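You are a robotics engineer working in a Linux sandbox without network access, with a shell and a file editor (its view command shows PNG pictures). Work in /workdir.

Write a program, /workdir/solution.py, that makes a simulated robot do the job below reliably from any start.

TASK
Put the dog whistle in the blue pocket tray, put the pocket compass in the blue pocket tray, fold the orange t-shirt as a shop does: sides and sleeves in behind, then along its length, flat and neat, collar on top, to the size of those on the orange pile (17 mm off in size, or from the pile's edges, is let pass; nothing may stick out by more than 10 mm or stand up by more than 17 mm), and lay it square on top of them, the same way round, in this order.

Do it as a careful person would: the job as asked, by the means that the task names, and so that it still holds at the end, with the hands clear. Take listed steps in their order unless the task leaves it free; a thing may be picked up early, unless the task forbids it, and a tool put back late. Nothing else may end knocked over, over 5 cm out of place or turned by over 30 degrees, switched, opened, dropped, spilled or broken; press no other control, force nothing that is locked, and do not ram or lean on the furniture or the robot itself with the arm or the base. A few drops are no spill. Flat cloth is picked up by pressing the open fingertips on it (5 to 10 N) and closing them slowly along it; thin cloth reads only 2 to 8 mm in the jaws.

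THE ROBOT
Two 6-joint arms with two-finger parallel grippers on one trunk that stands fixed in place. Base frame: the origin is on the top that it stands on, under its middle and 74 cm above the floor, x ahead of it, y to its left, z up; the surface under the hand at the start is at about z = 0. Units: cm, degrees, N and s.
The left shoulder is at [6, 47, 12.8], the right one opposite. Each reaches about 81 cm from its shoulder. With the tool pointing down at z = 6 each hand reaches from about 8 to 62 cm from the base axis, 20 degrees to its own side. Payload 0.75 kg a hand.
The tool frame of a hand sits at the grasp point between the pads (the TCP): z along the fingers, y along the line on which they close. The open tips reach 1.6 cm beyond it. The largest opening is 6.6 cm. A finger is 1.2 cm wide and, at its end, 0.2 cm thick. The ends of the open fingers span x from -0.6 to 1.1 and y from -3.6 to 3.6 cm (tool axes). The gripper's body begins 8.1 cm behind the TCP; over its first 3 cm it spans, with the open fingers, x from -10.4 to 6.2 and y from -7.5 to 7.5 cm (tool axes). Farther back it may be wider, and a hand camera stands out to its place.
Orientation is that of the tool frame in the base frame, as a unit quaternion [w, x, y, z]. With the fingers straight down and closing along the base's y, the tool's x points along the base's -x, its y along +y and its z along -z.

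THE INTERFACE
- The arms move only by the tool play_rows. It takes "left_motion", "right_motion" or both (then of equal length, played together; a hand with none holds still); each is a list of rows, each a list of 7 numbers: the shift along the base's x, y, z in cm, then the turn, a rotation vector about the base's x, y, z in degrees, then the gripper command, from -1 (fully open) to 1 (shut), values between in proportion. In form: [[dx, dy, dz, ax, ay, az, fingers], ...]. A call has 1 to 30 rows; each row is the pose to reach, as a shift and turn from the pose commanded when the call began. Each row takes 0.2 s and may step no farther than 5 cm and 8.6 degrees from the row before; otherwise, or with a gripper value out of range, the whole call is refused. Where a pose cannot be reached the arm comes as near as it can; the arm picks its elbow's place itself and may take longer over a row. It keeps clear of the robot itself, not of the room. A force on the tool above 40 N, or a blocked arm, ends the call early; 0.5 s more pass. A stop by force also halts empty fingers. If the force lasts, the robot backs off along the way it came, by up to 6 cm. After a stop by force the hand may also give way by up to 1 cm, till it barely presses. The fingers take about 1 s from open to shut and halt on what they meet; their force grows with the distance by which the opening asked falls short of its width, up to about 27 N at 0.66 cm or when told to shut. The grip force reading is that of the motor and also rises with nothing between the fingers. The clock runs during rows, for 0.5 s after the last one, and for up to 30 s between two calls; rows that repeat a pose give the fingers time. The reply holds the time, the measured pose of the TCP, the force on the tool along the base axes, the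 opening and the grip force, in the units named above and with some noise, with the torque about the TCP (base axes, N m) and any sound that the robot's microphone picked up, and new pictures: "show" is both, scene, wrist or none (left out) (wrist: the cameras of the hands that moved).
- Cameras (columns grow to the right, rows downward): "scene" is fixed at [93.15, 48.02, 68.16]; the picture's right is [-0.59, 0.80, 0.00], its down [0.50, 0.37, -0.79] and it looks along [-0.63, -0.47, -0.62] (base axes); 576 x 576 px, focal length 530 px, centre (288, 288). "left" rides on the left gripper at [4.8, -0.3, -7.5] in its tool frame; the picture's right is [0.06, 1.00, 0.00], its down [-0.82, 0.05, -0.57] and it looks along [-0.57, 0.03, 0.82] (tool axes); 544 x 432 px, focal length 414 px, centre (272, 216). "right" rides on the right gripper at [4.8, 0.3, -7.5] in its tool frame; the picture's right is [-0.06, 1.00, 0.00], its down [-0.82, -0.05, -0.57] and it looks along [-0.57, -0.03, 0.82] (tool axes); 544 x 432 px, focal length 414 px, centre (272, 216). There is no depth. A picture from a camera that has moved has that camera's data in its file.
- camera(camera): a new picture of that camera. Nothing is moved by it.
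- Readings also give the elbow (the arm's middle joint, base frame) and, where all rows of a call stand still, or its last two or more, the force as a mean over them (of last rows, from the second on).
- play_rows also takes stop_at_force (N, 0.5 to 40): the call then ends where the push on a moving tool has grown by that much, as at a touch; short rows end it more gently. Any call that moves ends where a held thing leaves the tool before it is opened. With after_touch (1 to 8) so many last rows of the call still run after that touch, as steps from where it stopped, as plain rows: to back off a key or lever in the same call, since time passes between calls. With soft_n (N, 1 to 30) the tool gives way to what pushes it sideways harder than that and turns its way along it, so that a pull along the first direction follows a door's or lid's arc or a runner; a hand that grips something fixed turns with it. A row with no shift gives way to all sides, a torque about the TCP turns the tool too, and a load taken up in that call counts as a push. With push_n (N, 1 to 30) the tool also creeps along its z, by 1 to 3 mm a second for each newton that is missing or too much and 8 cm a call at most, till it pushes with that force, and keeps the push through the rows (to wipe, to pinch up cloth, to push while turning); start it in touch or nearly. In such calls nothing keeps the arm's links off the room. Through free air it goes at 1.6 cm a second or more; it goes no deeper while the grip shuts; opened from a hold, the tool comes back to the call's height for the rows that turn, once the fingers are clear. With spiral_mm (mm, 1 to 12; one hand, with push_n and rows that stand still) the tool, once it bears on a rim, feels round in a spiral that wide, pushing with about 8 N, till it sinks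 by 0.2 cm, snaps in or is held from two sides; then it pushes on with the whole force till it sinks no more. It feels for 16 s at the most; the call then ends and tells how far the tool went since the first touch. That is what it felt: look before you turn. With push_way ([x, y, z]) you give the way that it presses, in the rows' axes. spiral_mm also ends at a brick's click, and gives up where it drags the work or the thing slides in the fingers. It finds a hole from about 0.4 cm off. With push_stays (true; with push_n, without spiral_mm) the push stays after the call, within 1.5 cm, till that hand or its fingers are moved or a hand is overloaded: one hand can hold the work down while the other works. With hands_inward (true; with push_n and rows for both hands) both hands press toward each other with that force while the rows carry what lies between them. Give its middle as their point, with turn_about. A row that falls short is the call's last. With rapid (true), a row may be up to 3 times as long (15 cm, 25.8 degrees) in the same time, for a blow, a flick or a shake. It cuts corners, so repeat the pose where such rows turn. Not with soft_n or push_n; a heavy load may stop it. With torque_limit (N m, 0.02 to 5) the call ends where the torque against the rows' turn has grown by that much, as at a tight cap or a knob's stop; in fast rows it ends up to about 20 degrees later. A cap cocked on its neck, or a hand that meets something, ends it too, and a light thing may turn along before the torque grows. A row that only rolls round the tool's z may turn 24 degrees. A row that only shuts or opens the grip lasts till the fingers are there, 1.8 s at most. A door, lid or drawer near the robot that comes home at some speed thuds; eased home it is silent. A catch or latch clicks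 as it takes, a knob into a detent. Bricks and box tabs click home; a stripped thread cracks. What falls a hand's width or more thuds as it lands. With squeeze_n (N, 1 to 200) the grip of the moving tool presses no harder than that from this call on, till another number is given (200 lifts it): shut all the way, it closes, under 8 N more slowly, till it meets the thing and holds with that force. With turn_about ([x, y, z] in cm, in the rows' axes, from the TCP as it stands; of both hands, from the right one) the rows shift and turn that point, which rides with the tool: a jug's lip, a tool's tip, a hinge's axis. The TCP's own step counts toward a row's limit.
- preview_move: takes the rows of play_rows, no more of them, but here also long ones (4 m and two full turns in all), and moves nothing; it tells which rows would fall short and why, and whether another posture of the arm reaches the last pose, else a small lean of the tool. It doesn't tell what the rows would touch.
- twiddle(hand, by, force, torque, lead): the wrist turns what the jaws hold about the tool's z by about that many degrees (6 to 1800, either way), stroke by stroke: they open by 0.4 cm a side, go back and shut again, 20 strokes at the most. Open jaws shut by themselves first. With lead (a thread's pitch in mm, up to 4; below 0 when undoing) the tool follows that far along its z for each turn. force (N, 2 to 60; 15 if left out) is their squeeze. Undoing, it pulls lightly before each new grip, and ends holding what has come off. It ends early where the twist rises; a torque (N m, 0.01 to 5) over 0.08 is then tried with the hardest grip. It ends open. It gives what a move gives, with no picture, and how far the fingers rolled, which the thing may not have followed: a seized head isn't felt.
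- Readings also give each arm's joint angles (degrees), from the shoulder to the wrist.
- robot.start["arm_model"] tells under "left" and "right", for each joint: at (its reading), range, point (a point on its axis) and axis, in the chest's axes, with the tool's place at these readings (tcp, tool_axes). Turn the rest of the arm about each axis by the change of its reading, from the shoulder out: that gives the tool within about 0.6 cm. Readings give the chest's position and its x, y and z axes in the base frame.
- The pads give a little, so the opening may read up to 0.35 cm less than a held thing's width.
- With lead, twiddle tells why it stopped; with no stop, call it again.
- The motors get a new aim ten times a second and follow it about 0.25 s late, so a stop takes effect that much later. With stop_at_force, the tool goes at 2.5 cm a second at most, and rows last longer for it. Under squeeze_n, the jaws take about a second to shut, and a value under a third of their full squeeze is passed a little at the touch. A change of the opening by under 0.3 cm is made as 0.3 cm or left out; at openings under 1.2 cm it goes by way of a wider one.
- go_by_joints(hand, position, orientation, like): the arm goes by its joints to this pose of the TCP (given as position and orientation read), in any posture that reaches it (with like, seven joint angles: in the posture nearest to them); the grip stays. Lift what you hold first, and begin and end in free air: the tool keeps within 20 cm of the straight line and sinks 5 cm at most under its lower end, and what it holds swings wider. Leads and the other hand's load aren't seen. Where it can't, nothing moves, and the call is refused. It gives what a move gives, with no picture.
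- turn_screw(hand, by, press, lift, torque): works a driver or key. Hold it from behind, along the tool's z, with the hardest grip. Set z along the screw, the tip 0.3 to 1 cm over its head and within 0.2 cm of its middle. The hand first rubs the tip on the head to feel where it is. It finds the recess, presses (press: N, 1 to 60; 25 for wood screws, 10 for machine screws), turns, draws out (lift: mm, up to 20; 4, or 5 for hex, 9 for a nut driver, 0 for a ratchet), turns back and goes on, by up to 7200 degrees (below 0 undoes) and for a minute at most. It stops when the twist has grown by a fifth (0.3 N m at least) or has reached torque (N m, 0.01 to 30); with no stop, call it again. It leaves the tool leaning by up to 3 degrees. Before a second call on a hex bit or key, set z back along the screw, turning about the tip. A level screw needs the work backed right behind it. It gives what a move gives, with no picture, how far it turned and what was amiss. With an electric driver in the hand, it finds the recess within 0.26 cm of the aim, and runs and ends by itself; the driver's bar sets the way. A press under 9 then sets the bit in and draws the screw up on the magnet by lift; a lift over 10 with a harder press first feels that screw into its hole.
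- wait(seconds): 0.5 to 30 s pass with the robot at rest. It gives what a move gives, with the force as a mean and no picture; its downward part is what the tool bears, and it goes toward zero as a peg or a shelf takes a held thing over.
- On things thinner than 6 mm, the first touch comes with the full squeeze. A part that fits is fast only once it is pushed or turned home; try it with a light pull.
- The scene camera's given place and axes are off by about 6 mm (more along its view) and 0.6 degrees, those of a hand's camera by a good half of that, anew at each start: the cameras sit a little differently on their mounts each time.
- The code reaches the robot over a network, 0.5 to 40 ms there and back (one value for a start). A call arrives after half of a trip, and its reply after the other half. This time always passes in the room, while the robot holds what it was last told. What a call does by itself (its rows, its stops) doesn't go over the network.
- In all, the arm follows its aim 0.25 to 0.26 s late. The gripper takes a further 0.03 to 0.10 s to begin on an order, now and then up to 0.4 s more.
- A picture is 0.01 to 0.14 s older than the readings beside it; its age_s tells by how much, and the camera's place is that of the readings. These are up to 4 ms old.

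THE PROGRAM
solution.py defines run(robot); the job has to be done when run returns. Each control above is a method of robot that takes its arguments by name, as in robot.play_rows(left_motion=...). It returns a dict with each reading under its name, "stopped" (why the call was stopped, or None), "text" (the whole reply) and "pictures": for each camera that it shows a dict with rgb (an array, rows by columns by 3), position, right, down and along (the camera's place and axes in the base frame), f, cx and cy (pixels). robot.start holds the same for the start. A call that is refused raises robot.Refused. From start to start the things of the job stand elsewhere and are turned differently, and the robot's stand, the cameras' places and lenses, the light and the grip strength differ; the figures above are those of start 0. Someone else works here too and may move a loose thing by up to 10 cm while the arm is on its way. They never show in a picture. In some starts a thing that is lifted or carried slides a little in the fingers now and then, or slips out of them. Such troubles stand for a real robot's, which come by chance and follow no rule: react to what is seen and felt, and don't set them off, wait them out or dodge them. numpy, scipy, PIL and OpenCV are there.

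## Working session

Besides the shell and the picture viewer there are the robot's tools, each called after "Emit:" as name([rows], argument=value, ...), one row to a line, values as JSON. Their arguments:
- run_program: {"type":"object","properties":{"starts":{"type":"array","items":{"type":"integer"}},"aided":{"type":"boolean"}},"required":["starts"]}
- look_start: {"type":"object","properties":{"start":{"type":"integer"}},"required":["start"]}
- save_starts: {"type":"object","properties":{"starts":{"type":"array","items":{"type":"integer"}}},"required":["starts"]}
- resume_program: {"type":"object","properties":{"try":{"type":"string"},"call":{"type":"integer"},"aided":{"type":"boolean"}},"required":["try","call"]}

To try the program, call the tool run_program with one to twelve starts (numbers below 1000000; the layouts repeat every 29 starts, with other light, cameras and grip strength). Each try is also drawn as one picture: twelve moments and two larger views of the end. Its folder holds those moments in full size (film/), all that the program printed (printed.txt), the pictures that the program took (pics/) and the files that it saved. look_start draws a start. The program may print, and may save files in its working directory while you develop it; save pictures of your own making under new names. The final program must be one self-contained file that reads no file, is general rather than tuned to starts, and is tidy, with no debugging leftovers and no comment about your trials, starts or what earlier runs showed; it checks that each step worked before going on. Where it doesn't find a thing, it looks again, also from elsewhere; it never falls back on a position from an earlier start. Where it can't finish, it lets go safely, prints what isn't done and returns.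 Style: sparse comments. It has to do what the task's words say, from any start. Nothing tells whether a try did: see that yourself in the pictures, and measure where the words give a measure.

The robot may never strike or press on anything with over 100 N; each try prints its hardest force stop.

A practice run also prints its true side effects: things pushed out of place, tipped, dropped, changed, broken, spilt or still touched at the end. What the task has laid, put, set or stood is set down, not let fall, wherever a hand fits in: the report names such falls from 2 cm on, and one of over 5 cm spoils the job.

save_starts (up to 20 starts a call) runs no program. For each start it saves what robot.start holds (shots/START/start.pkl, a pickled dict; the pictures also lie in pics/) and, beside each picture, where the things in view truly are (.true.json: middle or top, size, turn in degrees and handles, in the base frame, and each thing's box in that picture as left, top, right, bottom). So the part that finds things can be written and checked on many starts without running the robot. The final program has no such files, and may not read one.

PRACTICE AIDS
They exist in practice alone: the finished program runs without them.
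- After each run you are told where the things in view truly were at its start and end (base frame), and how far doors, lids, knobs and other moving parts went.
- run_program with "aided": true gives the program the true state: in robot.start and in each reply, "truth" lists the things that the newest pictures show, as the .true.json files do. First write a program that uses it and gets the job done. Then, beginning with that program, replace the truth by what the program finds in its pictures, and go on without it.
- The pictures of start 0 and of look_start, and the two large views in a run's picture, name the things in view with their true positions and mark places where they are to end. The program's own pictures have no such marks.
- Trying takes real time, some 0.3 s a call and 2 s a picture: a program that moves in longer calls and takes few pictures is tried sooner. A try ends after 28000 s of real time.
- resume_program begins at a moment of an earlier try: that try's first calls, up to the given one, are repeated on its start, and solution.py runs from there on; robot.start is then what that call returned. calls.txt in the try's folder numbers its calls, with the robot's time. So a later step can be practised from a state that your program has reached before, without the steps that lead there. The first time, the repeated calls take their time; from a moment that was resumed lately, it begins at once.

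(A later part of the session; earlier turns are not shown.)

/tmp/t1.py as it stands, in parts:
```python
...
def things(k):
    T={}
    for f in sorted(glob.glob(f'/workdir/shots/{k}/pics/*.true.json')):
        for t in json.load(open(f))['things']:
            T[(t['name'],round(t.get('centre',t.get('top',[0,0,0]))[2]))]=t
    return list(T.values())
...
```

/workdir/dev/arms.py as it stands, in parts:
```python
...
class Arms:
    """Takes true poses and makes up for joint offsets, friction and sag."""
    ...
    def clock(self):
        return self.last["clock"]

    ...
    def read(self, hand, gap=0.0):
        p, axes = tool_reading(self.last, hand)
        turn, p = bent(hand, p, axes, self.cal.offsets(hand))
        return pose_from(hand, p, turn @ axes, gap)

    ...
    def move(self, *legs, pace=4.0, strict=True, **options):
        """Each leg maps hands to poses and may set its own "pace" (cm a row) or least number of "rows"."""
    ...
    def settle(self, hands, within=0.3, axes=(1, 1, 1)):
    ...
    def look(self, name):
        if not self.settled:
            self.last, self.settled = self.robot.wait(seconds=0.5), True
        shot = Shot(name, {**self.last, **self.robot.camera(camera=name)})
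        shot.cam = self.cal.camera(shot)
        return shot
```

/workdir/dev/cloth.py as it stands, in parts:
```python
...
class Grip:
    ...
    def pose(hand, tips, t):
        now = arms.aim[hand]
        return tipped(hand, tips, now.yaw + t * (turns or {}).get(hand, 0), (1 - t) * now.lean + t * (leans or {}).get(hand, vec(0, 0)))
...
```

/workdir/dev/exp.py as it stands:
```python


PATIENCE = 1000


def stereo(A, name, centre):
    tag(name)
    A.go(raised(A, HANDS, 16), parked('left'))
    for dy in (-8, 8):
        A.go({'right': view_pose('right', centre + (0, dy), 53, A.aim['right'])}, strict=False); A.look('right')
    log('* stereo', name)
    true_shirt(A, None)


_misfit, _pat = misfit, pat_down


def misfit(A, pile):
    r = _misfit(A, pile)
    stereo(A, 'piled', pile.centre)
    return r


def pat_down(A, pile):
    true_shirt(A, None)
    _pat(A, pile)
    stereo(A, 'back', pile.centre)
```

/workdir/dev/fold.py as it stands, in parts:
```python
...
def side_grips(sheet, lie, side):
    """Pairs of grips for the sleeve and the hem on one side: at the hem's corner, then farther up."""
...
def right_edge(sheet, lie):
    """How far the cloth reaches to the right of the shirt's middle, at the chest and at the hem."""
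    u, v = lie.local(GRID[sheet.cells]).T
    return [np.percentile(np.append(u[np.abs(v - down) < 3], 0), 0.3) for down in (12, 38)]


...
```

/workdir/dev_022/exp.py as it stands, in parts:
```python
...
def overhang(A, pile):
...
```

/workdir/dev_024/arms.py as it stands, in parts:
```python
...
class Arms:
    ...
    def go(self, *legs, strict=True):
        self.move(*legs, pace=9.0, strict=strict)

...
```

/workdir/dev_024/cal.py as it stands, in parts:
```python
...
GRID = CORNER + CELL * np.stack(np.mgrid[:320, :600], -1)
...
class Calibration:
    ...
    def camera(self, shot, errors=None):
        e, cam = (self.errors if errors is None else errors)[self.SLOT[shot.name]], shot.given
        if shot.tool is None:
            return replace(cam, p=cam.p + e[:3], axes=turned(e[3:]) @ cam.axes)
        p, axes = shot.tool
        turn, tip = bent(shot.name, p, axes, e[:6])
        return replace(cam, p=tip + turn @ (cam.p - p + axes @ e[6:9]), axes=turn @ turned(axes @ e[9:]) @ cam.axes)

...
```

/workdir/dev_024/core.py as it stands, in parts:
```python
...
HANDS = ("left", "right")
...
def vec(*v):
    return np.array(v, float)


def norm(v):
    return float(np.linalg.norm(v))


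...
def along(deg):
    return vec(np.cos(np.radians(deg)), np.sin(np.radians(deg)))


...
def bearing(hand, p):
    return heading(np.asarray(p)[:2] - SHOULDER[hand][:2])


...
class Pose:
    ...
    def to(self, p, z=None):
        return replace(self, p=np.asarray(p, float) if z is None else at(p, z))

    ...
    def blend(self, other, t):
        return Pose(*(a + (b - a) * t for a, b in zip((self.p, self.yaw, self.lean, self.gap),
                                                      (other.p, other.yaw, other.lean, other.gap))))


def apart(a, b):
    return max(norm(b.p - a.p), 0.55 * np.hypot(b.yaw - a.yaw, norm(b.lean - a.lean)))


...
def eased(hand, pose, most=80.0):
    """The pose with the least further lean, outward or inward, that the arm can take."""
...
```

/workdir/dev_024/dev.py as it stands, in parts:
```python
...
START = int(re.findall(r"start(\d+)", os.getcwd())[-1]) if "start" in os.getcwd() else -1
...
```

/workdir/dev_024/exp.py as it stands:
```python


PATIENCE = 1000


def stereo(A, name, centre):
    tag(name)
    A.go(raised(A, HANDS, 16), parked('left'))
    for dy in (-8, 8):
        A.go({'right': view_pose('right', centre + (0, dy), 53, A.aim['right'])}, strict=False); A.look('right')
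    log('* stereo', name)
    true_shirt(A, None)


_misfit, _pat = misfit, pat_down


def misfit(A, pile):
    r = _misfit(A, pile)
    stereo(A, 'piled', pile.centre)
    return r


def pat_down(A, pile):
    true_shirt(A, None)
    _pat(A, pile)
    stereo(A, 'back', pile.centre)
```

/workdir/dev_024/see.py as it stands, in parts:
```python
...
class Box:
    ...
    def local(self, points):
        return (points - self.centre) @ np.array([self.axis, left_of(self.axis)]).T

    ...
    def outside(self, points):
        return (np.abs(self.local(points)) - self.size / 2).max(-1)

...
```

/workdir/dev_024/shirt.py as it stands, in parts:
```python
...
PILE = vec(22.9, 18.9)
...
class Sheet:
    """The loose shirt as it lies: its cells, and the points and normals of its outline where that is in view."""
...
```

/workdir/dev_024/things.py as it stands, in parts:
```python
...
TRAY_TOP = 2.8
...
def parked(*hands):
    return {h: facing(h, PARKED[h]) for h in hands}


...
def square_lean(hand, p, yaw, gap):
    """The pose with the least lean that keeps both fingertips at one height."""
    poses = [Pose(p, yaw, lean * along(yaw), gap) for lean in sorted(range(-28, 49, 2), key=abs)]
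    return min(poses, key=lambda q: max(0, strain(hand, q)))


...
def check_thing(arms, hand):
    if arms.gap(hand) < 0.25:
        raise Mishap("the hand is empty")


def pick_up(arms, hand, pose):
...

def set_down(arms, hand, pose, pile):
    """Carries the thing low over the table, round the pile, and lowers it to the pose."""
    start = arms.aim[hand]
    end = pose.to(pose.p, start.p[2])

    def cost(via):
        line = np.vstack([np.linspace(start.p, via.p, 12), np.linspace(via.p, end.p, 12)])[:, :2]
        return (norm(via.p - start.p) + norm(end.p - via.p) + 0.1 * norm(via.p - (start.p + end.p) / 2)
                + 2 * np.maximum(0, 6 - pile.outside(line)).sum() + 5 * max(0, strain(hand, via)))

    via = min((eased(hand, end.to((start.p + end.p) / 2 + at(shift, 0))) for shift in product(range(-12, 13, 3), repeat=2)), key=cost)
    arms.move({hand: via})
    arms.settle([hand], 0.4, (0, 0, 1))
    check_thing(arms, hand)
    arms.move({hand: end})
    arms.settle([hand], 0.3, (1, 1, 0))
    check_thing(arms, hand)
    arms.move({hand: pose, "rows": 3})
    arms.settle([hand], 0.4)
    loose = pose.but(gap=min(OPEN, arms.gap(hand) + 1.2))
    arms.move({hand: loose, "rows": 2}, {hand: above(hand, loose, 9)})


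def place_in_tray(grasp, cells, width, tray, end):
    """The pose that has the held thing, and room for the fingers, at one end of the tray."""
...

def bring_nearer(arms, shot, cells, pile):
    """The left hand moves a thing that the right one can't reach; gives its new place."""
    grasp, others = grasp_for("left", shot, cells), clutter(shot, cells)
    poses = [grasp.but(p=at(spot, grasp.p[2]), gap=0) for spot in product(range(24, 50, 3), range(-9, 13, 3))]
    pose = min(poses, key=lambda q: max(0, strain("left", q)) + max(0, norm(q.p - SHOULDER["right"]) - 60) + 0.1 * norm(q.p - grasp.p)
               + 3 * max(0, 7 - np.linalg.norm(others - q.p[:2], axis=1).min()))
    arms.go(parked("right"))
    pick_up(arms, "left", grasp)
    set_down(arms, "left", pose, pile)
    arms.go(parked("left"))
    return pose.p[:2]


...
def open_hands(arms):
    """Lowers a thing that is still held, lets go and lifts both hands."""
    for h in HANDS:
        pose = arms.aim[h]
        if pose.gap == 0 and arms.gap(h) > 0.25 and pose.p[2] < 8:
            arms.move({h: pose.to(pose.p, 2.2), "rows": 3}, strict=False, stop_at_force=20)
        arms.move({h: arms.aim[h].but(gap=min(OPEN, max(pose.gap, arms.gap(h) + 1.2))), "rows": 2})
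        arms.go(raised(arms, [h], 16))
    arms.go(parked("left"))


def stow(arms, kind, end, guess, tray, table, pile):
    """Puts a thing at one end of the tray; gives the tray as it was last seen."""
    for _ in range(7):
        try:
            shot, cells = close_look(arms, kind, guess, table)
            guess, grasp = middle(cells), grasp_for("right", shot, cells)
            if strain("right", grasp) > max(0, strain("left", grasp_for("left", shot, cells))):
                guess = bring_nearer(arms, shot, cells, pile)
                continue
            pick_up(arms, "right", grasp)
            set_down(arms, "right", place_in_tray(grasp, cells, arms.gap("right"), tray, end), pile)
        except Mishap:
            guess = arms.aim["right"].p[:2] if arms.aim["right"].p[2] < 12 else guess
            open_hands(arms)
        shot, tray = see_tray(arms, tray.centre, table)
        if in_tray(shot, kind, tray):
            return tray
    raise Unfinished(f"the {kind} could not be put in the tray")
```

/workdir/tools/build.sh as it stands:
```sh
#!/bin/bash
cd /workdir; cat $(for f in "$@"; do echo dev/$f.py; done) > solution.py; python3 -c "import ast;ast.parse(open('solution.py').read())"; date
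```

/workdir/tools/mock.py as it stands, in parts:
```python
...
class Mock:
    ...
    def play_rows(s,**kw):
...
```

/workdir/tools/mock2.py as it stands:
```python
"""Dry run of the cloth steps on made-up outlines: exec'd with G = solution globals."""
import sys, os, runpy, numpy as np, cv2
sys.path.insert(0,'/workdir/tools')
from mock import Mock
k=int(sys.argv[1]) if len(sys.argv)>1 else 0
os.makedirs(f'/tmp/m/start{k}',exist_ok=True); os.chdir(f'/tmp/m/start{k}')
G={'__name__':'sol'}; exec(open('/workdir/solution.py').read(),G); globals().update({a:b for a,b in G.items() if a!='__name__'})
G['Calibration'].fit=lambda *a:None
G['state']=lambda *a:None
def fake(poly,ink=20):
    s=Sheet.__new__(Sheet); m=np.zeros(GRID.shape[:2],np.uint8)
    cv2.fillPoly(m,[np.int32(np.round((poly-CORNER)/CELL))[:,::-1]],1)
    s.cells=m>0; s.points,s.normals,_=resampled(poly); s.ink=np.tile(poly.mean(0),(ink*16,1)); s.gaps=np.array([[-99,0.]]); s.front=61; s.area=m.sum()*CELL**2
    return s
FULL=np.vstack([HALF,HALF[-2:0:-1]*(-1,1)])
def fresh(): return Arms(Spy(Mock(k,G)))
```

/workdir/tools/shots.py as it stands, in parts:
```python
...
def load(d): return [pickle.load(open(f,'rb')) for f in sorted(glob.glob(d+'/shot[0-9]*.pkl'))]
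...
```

```bash
cd /workdir; sed -n 52,66p runs/024_start2/calls.txt; cat dev/resume.py; cat dev/e25.py
```

```text
52 103.6 s play_rows
53 104.6 s play_rows
54 106.1 s play_rows
55 107.9 s play_rows
56 108.7 s play_rows
57 110.0 s play_rows
58 111.2 s play_rows
59 111.9 s play_rows
60 113.1 s play_rows
61 113.8 s play_rows
62 116.5 s play_rows
63 120.1 s play_rows
64 121.1 s wait
65 121.1 s camera
66 123.0 s play_rows


def resumed(robot, folder, n, front=61.5):
    """State as after shot n of that try (resume at the wait before it)."""
    A = Arms.__new__(Arms)
    d = pickle.load(open(f"/workdir/runs/{folder}/arms{n:03d}.pkl", "rb"))
    A.robot, A.last, A.settled, A.cal = Spy(robot), robot.start, True, Calibration()
    A.cal.errors, A.way, A.trim, A.sent = d["errors"], d["way"], d["trim"], d["sent"]
    A.aim = {h: Pose(**q) for h, q in d["aim"].items()}
    ARMS[:] = [A]
    A.look("scene")
    T = sorted([t for t in A.truth if t["name"].startswith("folded")], key=lambda t: -t["centre"][2])
    R = [t for t in A.truth if "tray" in t["name"]]
    pile = Box(vec(*T[0]["centre"][:2]), along(T[0]["yaw"] - 90), PILE)
    tray = Box(vec(*R[0]["top"][:2]), along(R[0]["yaw"]), vec(15.1, 10.1)) if R else Box(vec(55, -50), vec(0, 1), vec(15, 10))
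    A.obstacles = {"pile": (pile, PILE_TOP), "tray": (tray, TRAY_TOP)}
    return A, Site(pile, tray, front)


FILM = [False]
_whole = Arms.move


def filmed(self, *legs, **options):
    holding = all(q.gap < 3.1 for leg in legs for h, q in leg.items() if h in HANDS)
    if FILM[0] and holding and "push_n" not in options:
        for leg in legs:
            _whole(self, leg, **options)
            self.look("scene")
            log("     tips", *(f"{h[0]} {tips_of(self.read(h))} yaw {self.aim[h].yaw:.0f} lean {self.aim[h].lean}" for h in HANDS if h in leg))
    else:
        _whole(self, *legs, **options)
        if FILM[0] and "push_n" in options:
            self.look("scene")
            log("     tips", *(f"{h[0]} {tips_of(self.read(h))} yaw {self.aim[h].yaw:.0f} lean {self.aim[h].lean}" for h in HANDS))


Arms.move = filmed


def run(robot):
    try:
        trial(robot)
    except Exception:
        log(traceback.format_exc())
        print("EXC", traceback.format_exc().splitlines()[-1][:100])


def trial(robot):
    A, site = resumed(robot, "024_start7", 25)
    tag("half")
    sheet = look_over(A, site, site.bench().place((0, 22)), 64, 0.4)
    lie = as_half(sheet, site)
    FILM[0] = True
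    fold_left(A, site, sheet, lie)
    FILM[0] = False
    sheet = look_over(A, site, site.bench().place((0, 22)), 56, 1.0)
    strip = as_strip(sheet, site)
    FILM[0] = True
    fold_length(A, site, sheet, strip)
    FILM[0] = False
    sheet = look_over(A, site, site.bench().place((0, 12)), 46, 1.5)
    as_packet(sheet, site)
```

```bash
cd /workdir; tools/build.sh core cal arms see things shirt cloth flat fold pile job dev exp; (OMP_NUM_THREADS=1 timeout 560 python tools/dry.py 0 0,12,14,23,27,5 > /tmp/d1.txt 2>&1 &) ; OMP_NUM_THREADS=1 timeout 500 python tools/dry.py 1 13,20,2,9,17,26 > /tmp/d2.txt 2>&1; sleep 20; cat /tmp/d1.txt /tmp/d2.txt
```

```text
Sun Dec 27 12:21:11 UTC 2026
0 ends [20.6 35.9] [ 19.  -14.1] clear 1.9 2.5 shift [0. 0.] up:hem shake[ 43.7 -11. ] flip:strain11 pat14s
12 ends [21.4 36.8] [ 19.  -13.1] clear 1.7 1.2 shift [0. 0.] pat13s
14 ends [23.8 41.1] [19.  -8.6] clear 2.5 2.8 shift [0. 0.] pat17s
23 ends [21.  42.6] [19.  -7.4] clear 1.0 0.8 shift [0. 0.] hem:strain5 pat14s
27 ends [21.8 37.4] [ 19.  -12.5] clear 1.3 0.9 shift [2. 2.] pat14s
13 ends [18.  37.9] [ 16.5 -12.1] clear 1.3 0.1 shift [0. 0.] up:hem shake[ 42.5 -11. ] flip:strain9 left:strain5 pat13s
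20 ends [23.4 40.2] [19.  -9.6] clear 1.8 4.3 shift [0. 0.] pat14s
2 ends [19.4 34.5] [ 19.  -15.5] clear 1.2 1.5 shift [2. 0.] pat14s
9 ends [21.4 36.8] [ 19.  -13.2] clear 1.9 2.5 shift [0. 0.] pat14s
26 ends [22.1 37.8] [ 19.  -12.1] clear 1.4 4.3 shift [0. 0.] pat14s
```

```bash
cd /workdir; cat > dev/e26.py <<'E'


def run(robot):
    out = open("log.txt", "w")
    def show(n):
        r = robot.camera(camera="scene"); w = robot.camera(camera="right")
        T = {t["name"]: t for t in (r.get("truth") or []) + (w.get("truth") or [])}
        print(n, [(k, t.get("centre"), t.get("yaw"), {a: b for a, b in t.items() if "til" in a or "size" in a}) for k, t in T.items() if "whistle" in k or k == "pocket tray"], file=out, flush=True)
    print(robot.start["right_position"], robot.start["right_grip_width"], file=out)
    show(0)
    for i in range(4):
        r = robot.play_rows(right_motion=[[0.55, -3.85, 0.05, 0, 0, 0, 1]])
        print(r["right_position"], r["right_grip_width"], r["right_force"], file=out)
        show(i + 1)
E
tools/build.sh core e26
```

```text
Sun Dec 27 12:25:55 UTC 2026
```

Emit:
resume_program(try="024_start2", call=56, aided=true)

```text
start 2: the program ran to its end; ended at 112 s after 14 calls; force stops 0; side effects: wash whistle is still touched; picture: runs/026_start2/film.png
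truly, at the start (base frame, cm): dog whistle middle [39.6, -8.1, 0.9], turned 152.0 degrees; blue pocket tray top [52.4, -31.8, 0.4], turned 72.0 degrees; pocket compass middle [44.7, 7.1, 0.9], turned -60.0 degrees; orange t-shirt middle [38.9, 38.3, 2.2], its own corners (two of the hem, then the upper outer ends) [[43.1, 36.5, 0.1], [39.5, 39.8, 2.2], [47.4, 32.0, 0.3], [41.8, 45.9, 0.1]], the middle of its top edge [29.1, 30.2, 0.4], 24% lying open; folded orange t-shirt middle [29.3, -32.2, 3.1], turned 74.0 degrees; folded orange t-shirt middle [28.3, -32.3, 1.0], turned 72.0 degrees; pocket tray middle [52.4, -31.8, 1.4], turned 72.0 degrees
truly, at the end (base frame, cm): dog whistle middle [52.6, -34.0, 4.6], turned 164.0 degrees; blue pocket tray top [55.1, -42.3, 0.4], turned 86.0 degrees; pocket compass middle [44.7, 7.1, 0.9], turned -60.0 degrees; orange t-shirt middle [38.9, 38.3, 2.2], its own corners (two of the hem, then the upper outer ends) [[43.1, 36.5, 0.1], [39.5, 39.8, 2.2], [47.4, 32.0, 0.3], [41.8, 45.9, 0.1]], the middle of its top edge [29.1, 30.2, 0.4], 24% lying open; pocket tray middle [55.1, -42.3, 1.4], turned 86.0 degrees; folded orange t-shirt middle [29.3, -32.2, 3.1], turned 74.0 degrees; folded orange t-shirt middle [28.3, -32.3, 1.0], turned 72.0 degrees
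```

```bash
cd /workdir; cat runs/026_start2/log.txt; ls runs/026_start2/pics | tail -12
```

```text
[49.94, -19.55, 5.53] 1.83
0 [('dog whistle', [49.7, -18.8, 3.5], 165.0, {'size': [5.2, 2.0, 1.8], 'tilt': 45}), ('pocket tray', [52.4, -31.8, 1.4], 72.0, {'size': [15.0, 10.0, 2.8], 'tilt': 0})]
[50.81, -23.27, 6.05] 1.83 [16.5, 8.9, -1.5]
1 [('dog whistle', [50.6, -22.5, 3.9], 164.0, {'size': [5.2, 2.0, 1.8], 'tilt': 46}), ('pocket tray', [52.5, -31.9, 1.4], 72.0, {'size': [15.0, 10.0, 2.8], 'tilt': 0})]
[51.47, -27.1, 6.27] 1.83 [16.5, 7.7, -0.4]
2 [('dog whistle', [51.3, -26.4, 4.2], 164.0, {'size': [5.2, 2.0, 1.8], 'tilt': 46}), ('pocket tray', [53.2, -35.5, 1.4], 76.0, {'size': [15.0, 10.0, 2.8], 'tilt': 0})]
[52.09, -30.95, 6.53] 1.83 [15.8, 6.0, -0.6]
3 [('dog whistle', [51.9, -30.3, 4.5], 164.0, {'size': [5.2, 2.0, 1.8], 'tilt': 46}), ('pocket tray', [54.1, -39.0, 1.4], 80.0, {'size': [15.0, 10.0, 2.8], 'tilt': 0})]
[52.76, -34.74, 6.67] 1.83 [16.5, 3.8, -1.9]
4 [('dog whistle', [52.6, -34.0, 4.6], 164.0, {'size': [5.2, 2.0, 1.8], 'tilt': 46}), ('pocket tray', [55.1, -42.3, 1.4], 86.0, {'size': [15.0, 10.0, 2.8], 'tilt': 0})]
075_scene.json
075_scene.png
076_right.json
076_right.png
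078_scene.json
078_scene.png
079_right.json
079_right.png
081_scene.json
081_scene.png
082_right.json
082_right.png
```

```bash
cd /workdir; python - <<'E'
import cv2,numpy as np
a=cv2.imread('runs/026_start2/pics/076_right.png');b=cv2.imread('runs/026_start2/pics/079_right.png');c=cv2.imread('runs/026_start2/pics/078_scene.png')
import glob;print(sorted(glob.glob('runs/026_start2/pics/*png')))
import pickle
s=pickle.load(open('runs/024_start2/shot016.pkl','rb'));d=np.ascontiguousarray(np.asarray(s['pic']['rgb'])[...,::-1])
c=cv2.resize(c,(432,432))
cv2.imwrite('view/a.png',np.hstack([d,a,c]))
E
```

```text
['runs/026_start2/pics/069_scene.png', 'runs/026_start2/pics/070_right.png', 'runs/026_start2/pics/072_scene.png', 'runs/026_start2/pics/073_right.png', 'runs/026_start2/pics/075_scene.png', 'runs/026_start2/pics/076_right.png', 'runs/026_start2/pics/078_scene.png', 'runs/026_start2/pics/079_right.png', 'runs/026_start2/pics/081_scene.png', 'runs/026_start2/pics/082_right.png']
```

View /workdir/view/a.png

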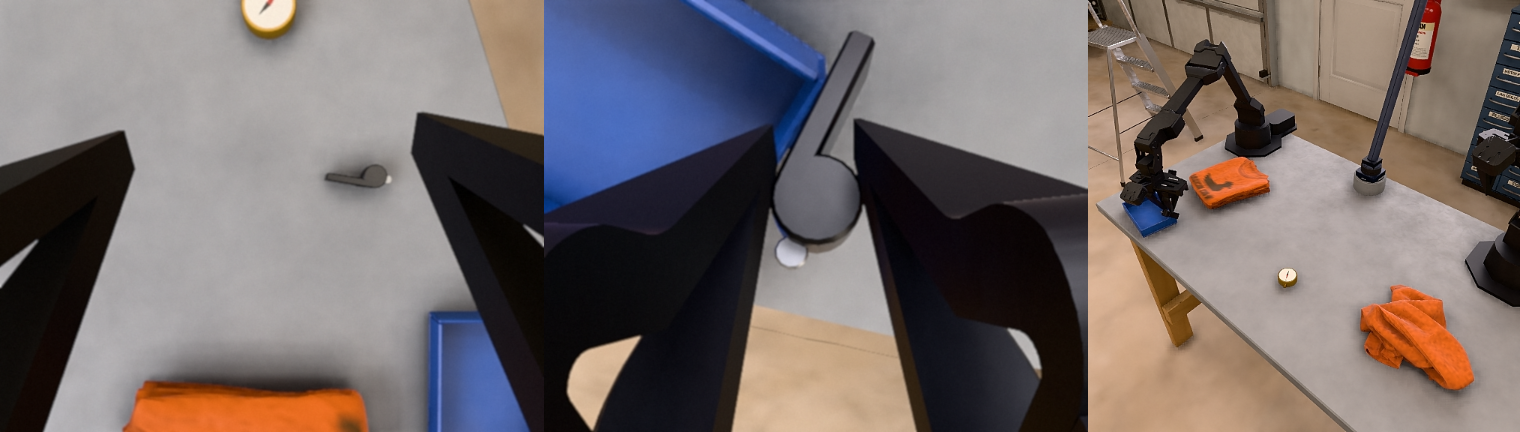

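```bash
cd /workdir; python - <<'E'
def sub(path, old, new):
    s=open(path).read(); assert s.count(old)==1,(path,old,s.count(old)); open(path,'w').write(s.replace(old,new))
sub('dev/things.py','''def set_down(arms, hand, pose, pile):
    """Carries the thing low over the table, round the pile, and lowers it to the pose."""
    start = arms.aim[hand]
    end = pose.to(pose.p, start.p[2])
''','''def set_down(arms, hand, pose, length, pile, tray):
    """Carries the thing low round the pile, clear of the tray's rim even if it hangs by `length`, and lowers it to the pose."""
    start = arms.aim[hand]
    end = pose.to(pose.p, start.p[2])
''')
sub('dev/things.py','''    arms.move({hand: via})
    arms.settle([hand], 0.4, (0, 0, 1))
    check_thing(arms, hand)
    arms.move({hand: end})
    arms.settle([hand], 0.3, (1, 1, 0))
    check_thing(arms, hand)
    arms.move({hand: pose, "rows": 3})
''','''    for a, b, axes in ((start, via, (0, 0, 1)), (via, end, (1, 1, 0))):
        steps = [a.blend(b, t) for t in np.linspace(0, 1, 2 + int(apart(a, b) / 3.5))[1:]]
        heights = np.interp([tray.outside(q.p[:2]) for q in steps], (8, 12), (TRAY_TOP + 1.5 + length, start.p[2]))
        arms.move(*({hand: eased(hand, q.to(q.p, z))} for q, z in zip(steps, heights)))
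        arms.settle([hand], 0.3, axes)
        check_thing(arms, hand)
    arms.move({hand: pose, "rows": 4})
''')
sub('dev/things.py','''def bring_nearer(arms, shot, cells, pile):''','''def overhang(grasp, cells):
    return np.linalg.norm(GRID[cells] - grasp.p[:2], axis=1).max()


def bring_nearer(arms, shot, cells, pile, tray):''')
sub('dev/things.py','''set_down(arms, "left", pose, pile)''','''set_down(arms, "left", pose, overhang(grasp, cells), pile, tray)''')
sub('dev/things.py','''bring_nearer(arms, shot, cells, pile)
                continue''','''bring_nearer(arms, shot, cells, pile, tray)
                continue''')
sub('dev/things.py','''tray, end), pile)''','''tray, end), overhang(grasp, cells), pile, tray)''')
sub('dev/things.py','''pose.p[2] < 8:''','''pose.p[2] < 10:''')
sub('dev/exp.py','PATIENCE = 1000','PATIENCE = 560')
open('dev/exp.py','a').write('''

FILM, _whole, _lay = [False], Arms.move, lay_on_pile


def filmed(self, *legs, **options):
    if FILM[0] and len(legs) > 3 and "push_n" not in options and all(q.gap < 1 for leg in legs for h, q in leg.items() if h in HANDS):
        for leg in legs:
            _whole(self, leg, **options)
            self.look("scene")
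    else:
        _whole(self, *legs, **options)


def lay_on_pile(*a):
    FILM[0] = START in (29, 37, 39)
    try:
        _lay(*a)
    finally:
        FILM[0] = False


Arms.move = filmed
''')
E
tools/build.sh core cal arms see things shirt cloth flat fold pile job dev exp
cat > /tmp/t30.py <<'E'
exec(open('/workdir/tools/mock2.py').read())
import pickle
G['log']=lambda *a:None
A=fresh();A.go(parked(*HANDS))
tray=Box(vec(52,-31),along(72),vec(15,10));pile=Box(vec(29,-32),along(-15),PILE)
cells=np.linalg.norm(GRID-(44,7),axis=-1)<2.4
g=square_lean('right',vec(44,7,1.9),bearing('right',vec(44,7)),6)
G['check_thing']=lambda *a:None
G['state']=lambda A,h,w:print(w,A.aim['right'].p,A.clock())
pick_up(A,'right',g);set_down(A,'right',place_in_tray(g,cells,4.8,tray,1),overhang(g,cells),pile,tray)
E
OMP_NUM_THREADS=1 python /tmp/t30.py 0
cat > /tmp/t31.py <<'E'
exec(open('/workdir/tools/lib.py').read())
P=[]
for k,kd,v,l,T in pickle.load(open('/tmp/lies.pkl','rb')):
    sh=Sheet.__new__(Sheet);vars(sh).update(v)
    lie=(as_spread if kd=='spread' else as_half)(sh,None)
    if not lie: print(k,kd,'NONE');continue
    side=-1 if kd=='spread' else 1
    g=side_grips(sh,lie,side)[0]
    print(k,kd,'N',lie.local(T[4]),'turn %.0f'%lie.turn,'grips',*[lie.local(x.edge) for x in g.values()], vec(*right_edge(sh,lie)) if side==1 else '')
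E
OMP_NUM_THREADS=1 python /tmp/t31.py | awk '!s[$0]++'
```

```text
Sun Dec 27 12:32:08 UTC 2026
   strain right 4 [44.4  7.7  4.7] [59. 58. 34. -2. 64.  1.]
move [44.   7.   4.5] 3.8
settle [44.   7.   4.5] 4.5
move [44.   7.   1.9] 5.4
settle [44.   7.   1.9] 6.1
move [44.   7.   5.8] 7.2
move [ 48.5 -10.5   6. ] 8.9
settle [ 48.5 -10.5   6. ] 10.3
move [ 53.  -28.    6.7] 12.0
move [ 53.  -28.    2.4] 13.3
settle [ 53.  -28.    2.4] 14.0
move [ 53.  -28.   11.4] 15.5
2 spread N [ 0.7 -0. ] turn -179 grips [-18.6  11. ] [-15.4  43.2] 
2 half N [ 0.4 -0. ] turn -177 grips [22.3 13.6] [13.9 43.4] [-10.   -8.5]
4 spread N [-0.4  1.1] turn -178 grips [-23.1  14.1] [-15.3  43.8] 
4 half N [0.1 0.7] turn -178 grips [18.8 11.2] [15.4 42.2] [-8.3 -8.4]
4 spread N [-0.1  0.5] turn -179 grips [-19.2  11.5] [-15.3  43.1] 
4 half N [-0. -0.] turn -178 grips [18.2 10.8] [14.9 42.4] [-9.4 -8.3]
6 spread N [0.6 0.7] turn 180 grips [-19.   11.3] [-15.2  43.3] 
6 half N [1.4 1.5] turn -177 grips [19.  11.3] [14.9 43.2] [-10.3  -9. ]
6 spread N [0.  1.3] turn 179 grips [-18.6  11. ] [-15.6  42.7] 
6 half N [0.  1.2] turn -179 grips [22.9 14. ] [14.7 42.7] [-9.8 -8.6]
7 spread N [-0.3  0.8] turn -179 grips [-18.8  11.2] [-15.4  43. ] 
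7 half N [0.1 0.9] turn -179 grips [17.6 10.3] [14.8 42.4] [-9.8 -8.9]
12 spread N [0.7 1.3] turn -178 grips [-18.4  10.9] [-15.4  42.8] 
12 half N [1.8 1.2] turn -179 grips [24.  14.7] [15.  43.3] [-8.8 -8.8]
12 half N [0.2 1.4] turn -177 grips [22.7 13.8] [15.1 42.7] [-10.   -9.1]
12 half N [0.2 1.4] turn -177 grips [22.9 14. ] [15.2 42.8] [-9.9 -9. ]
12 half N [0.2 1.4] turn -177 grips [22.7 13.8] [15.1 42.8] [-9.9 -9. ]
12 spread N [0.5 1.2] turn -179 grips [-18.6  11. ] [-15.5  43. ] 
12 half N [1.9 1.1] turn -179 grips [19.4 11.6] [15.  43.1] [-8.8 -8.5]
12 half N [0.7 1.2] turn -178 grips [18.8 11.2] [15.1 42.8] [-9.5 -8.7]
12 half N [0.4 1.3] turn -177 grips [18.6 11. ] [15.3 42.5] [-9.8 -8.7]
12 half N [0.4 1.3] turn -177 grips [18.6 11. ] [14.9 42.9] [-9.8 -8.7]
12 spread N [-0.3  1.5] turn -178 grips [-23.1  14.1] [-15.6  43.7] 
12 half N [-0.1  1.6] turn -178 grips [18.4 10.9] [15.6 42. ] [-9.3 -9. ]
12 half N [-0.2  1.6] turn -178 grips [18.4 10.9] [15.6 42. ] [-9.3 -9. ]
12 half N [-0.2  1.6] turn -178 grips [18.4 10.9] [15.5 42.1] [-9.3 -9. ]
12 spread N [0.5 1. ] turn -179 grips [-20.  12.] [-15.7  42.3] 
12 half N [1.7 0.9] turn 180 grips [19.8 11.9] [14.7 42.9] [-8.6 -8.4]
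12 half N [0.2 1. ] turn -178 grips [18.8 11.2] [15.  42.2] [-9.7 -8.5]
13 spread N [-1.   5.3] turn 180 grips [-18.6  11. ] [-15.2  41.6] 
13 half N [0.2 4.4] turn 179 grips [19.8 11.9] [15.4 41.7] [-7.8 -8.4]
13 spread N [0.9 5.6] turn -178 grips [-18.2  10.8] [-15.6  42.8] 
13 half N [1.1 5.6] turn 180 grips [19.2 11.5] [15.4 42. ] [-8.1 -8.9]
14 spread N [ 0.6 -0.5] turn -178 grips [-20.3  12.2] [-15.5  42.3] 
14 spread N [ 0.6 -0.4] turn 179 grips [-18.   10.6] [-15.1  42.8] 
14 half N [0.3 0.1] turn -177 grips [18.8 11.2] [14.6 42.3] [-10.   -8.6]
14 half N [0.3 0.2] turn -177 grips [19.  11.3] [14.9 42. ] [-10.   -8.6]
14 half N [0.3 0.1] turn -177 grips [19.  11.3] [14.7 42.3] [-9.8 -8.6]
14 half N [0.2 0.2] turn -177 grips [19.  11.3] [14.8 42.2] [-9.9 -8.7]
14 spread N [0.1 0.3] turn -179 grips [-22.1  13.4] [-14.9  43.8] 
14 half N [0.1 0.6] turn 179 grips [19.2 11.5] [15.1 41.8] [-8.3 -8.9]
14 half N [0.1 0.5] turn 179 grips [19.2 11.5] [15.1 41.9] [-8.3 -8.7]
14 half N [0.1 0.6] turn 179 grips [19.2 11.5] [15.1 41.9] [-8.3 -8.6]
14 spread N [ 0.1 -0.4] turn -177 grips [-19.   11.3] [-15.   43.1] 
14 half N [0.6 0.5] turn -180 grips [19.4 11.6] [14.8 41.6] [-10.4  -8.5]
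14 half N [0.4 0.5] turn -179 grips [19.4 11.6] [14.8 41.6] [-10.3  -8.4]
19 spread N [-0.6  0.2] turn -176 grips [-22.5  13.7] [-15.6  43.1] 
19 half N [-0.3  0.6] turn -176 grips [17.8 10.5] [15.1 42.2] [-10.1  -8.7]
20 spread N [0.4 0.4] turn -179 grips [-21.9  13.3] [-15.4  42.8] 
20 half N [-0.   0.6] turn 179 grips [22.3 13.6] [15.4 42.7] [-8.6 -9. ]
20 half N [0.1 0.7] turn 178 grips [22.5 13.7] [15.3 42.7] [-8.6 -9.3]
20 half N [0.  0.7] turn 179 grips [22.3 13.6] [15.2 42.7] [-8.7 -9.3]
20 half N [0.1 0.7] turn 178 grips [22.7 13.8] [15.  42.9] [-8.6 -9.3]
20 spread N [0.8 0.5] turn 180 grips [-18.4  10.9] [-15.4  43.1] 
20 half NONE
23 spread N [1.1 0.5] turn 179 grips [-18.2  10.8] [-15.5  42.1] 
23 half N [2.3 0.3] turn -180 grips [24.  14.7] [15.1 42.9] [-8.9 -8.5]
23 half N [2.1 0.3] turn -180 grips [24.  14.7] [15.  42.9] [-8.7 -8.6]
23 half N [2.2 0.3] turn -180 grips [24.  14.7] [14.6 43.2] [-8.7 -8.6]
23 half N [2.1 0.2] turn -180 grips [23.8 14.5] [14.8 43.1] [-8.7 -8.6]
23 spread N [-0.2  1.1] turn -180 grips [-23.4  14.3] [-15.3  43.4] 
23 half N [0.8 0.7] turn 179 grips [19.8 11.9] [15.7 42.4] [-8.5 -9.2]
23 half N [0.7 0.7] turn 179 grips [20. 12.] [16.  42.4] [-8.5 -9.1]
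23 half N [0.6 0.7] turn 179 grips [20. 12.] [16.  42.4] [-8.5 -9.1]
23 half N [0.7 0.7] turn 179 grips [20. 12.] [15.9 42.3] [-8.5 -9.1]
23 spread N [2.7 1. ] turn -180 grips [-18.   10.6] [-15.4  42.7] 
23 half N [3.6 0.8] turn -180 grips [20.9 12.6] [15. 43.] [-8.6 -8.4]
27 spread N [0.3 0.9] turn -180 grips [-22.3  13.6] [-15.   42.8] 
27 half N [0.2 0.7] turn -178 grips [22.9 14. ] [14.  43.2] [-8.8 -8.6]
27 spread N [0.6 0.6] turn 180 grips [-19.2  11.5] [-15.1  42.5] 
27 half N [0.3 0.2] turn -179 grips [22.7 13.8] [14.9 43. ] [-10.1  -8.7]
27 half NONE
27 half N [-0.   0.1] turn -178 grips [22.3 13.6] [14.7 43. ] [-10.3  -9. ]
27 half N [0.1 0.1] turn -178 grips [22.5 13.7] [14.7 43. ] [-10.4  -8.9]
27 spread N [-0.1  0.5] turn -178 grips [-22.5  13.7] [-14.8  43.6] 
27 half N [0.1 0.1] turn -179 grips [19.2 11.5] [15.4 41.3] [-9.2 -8.6]
28 spread N [-0.1  0.2] turn -177 grips [-18.6  11. ] [-15.   43.3] 
28 half N [0.1 0.1] turn -176 grips [18.  10.6] [14.7 42.3] [-9.  -8.1]
```

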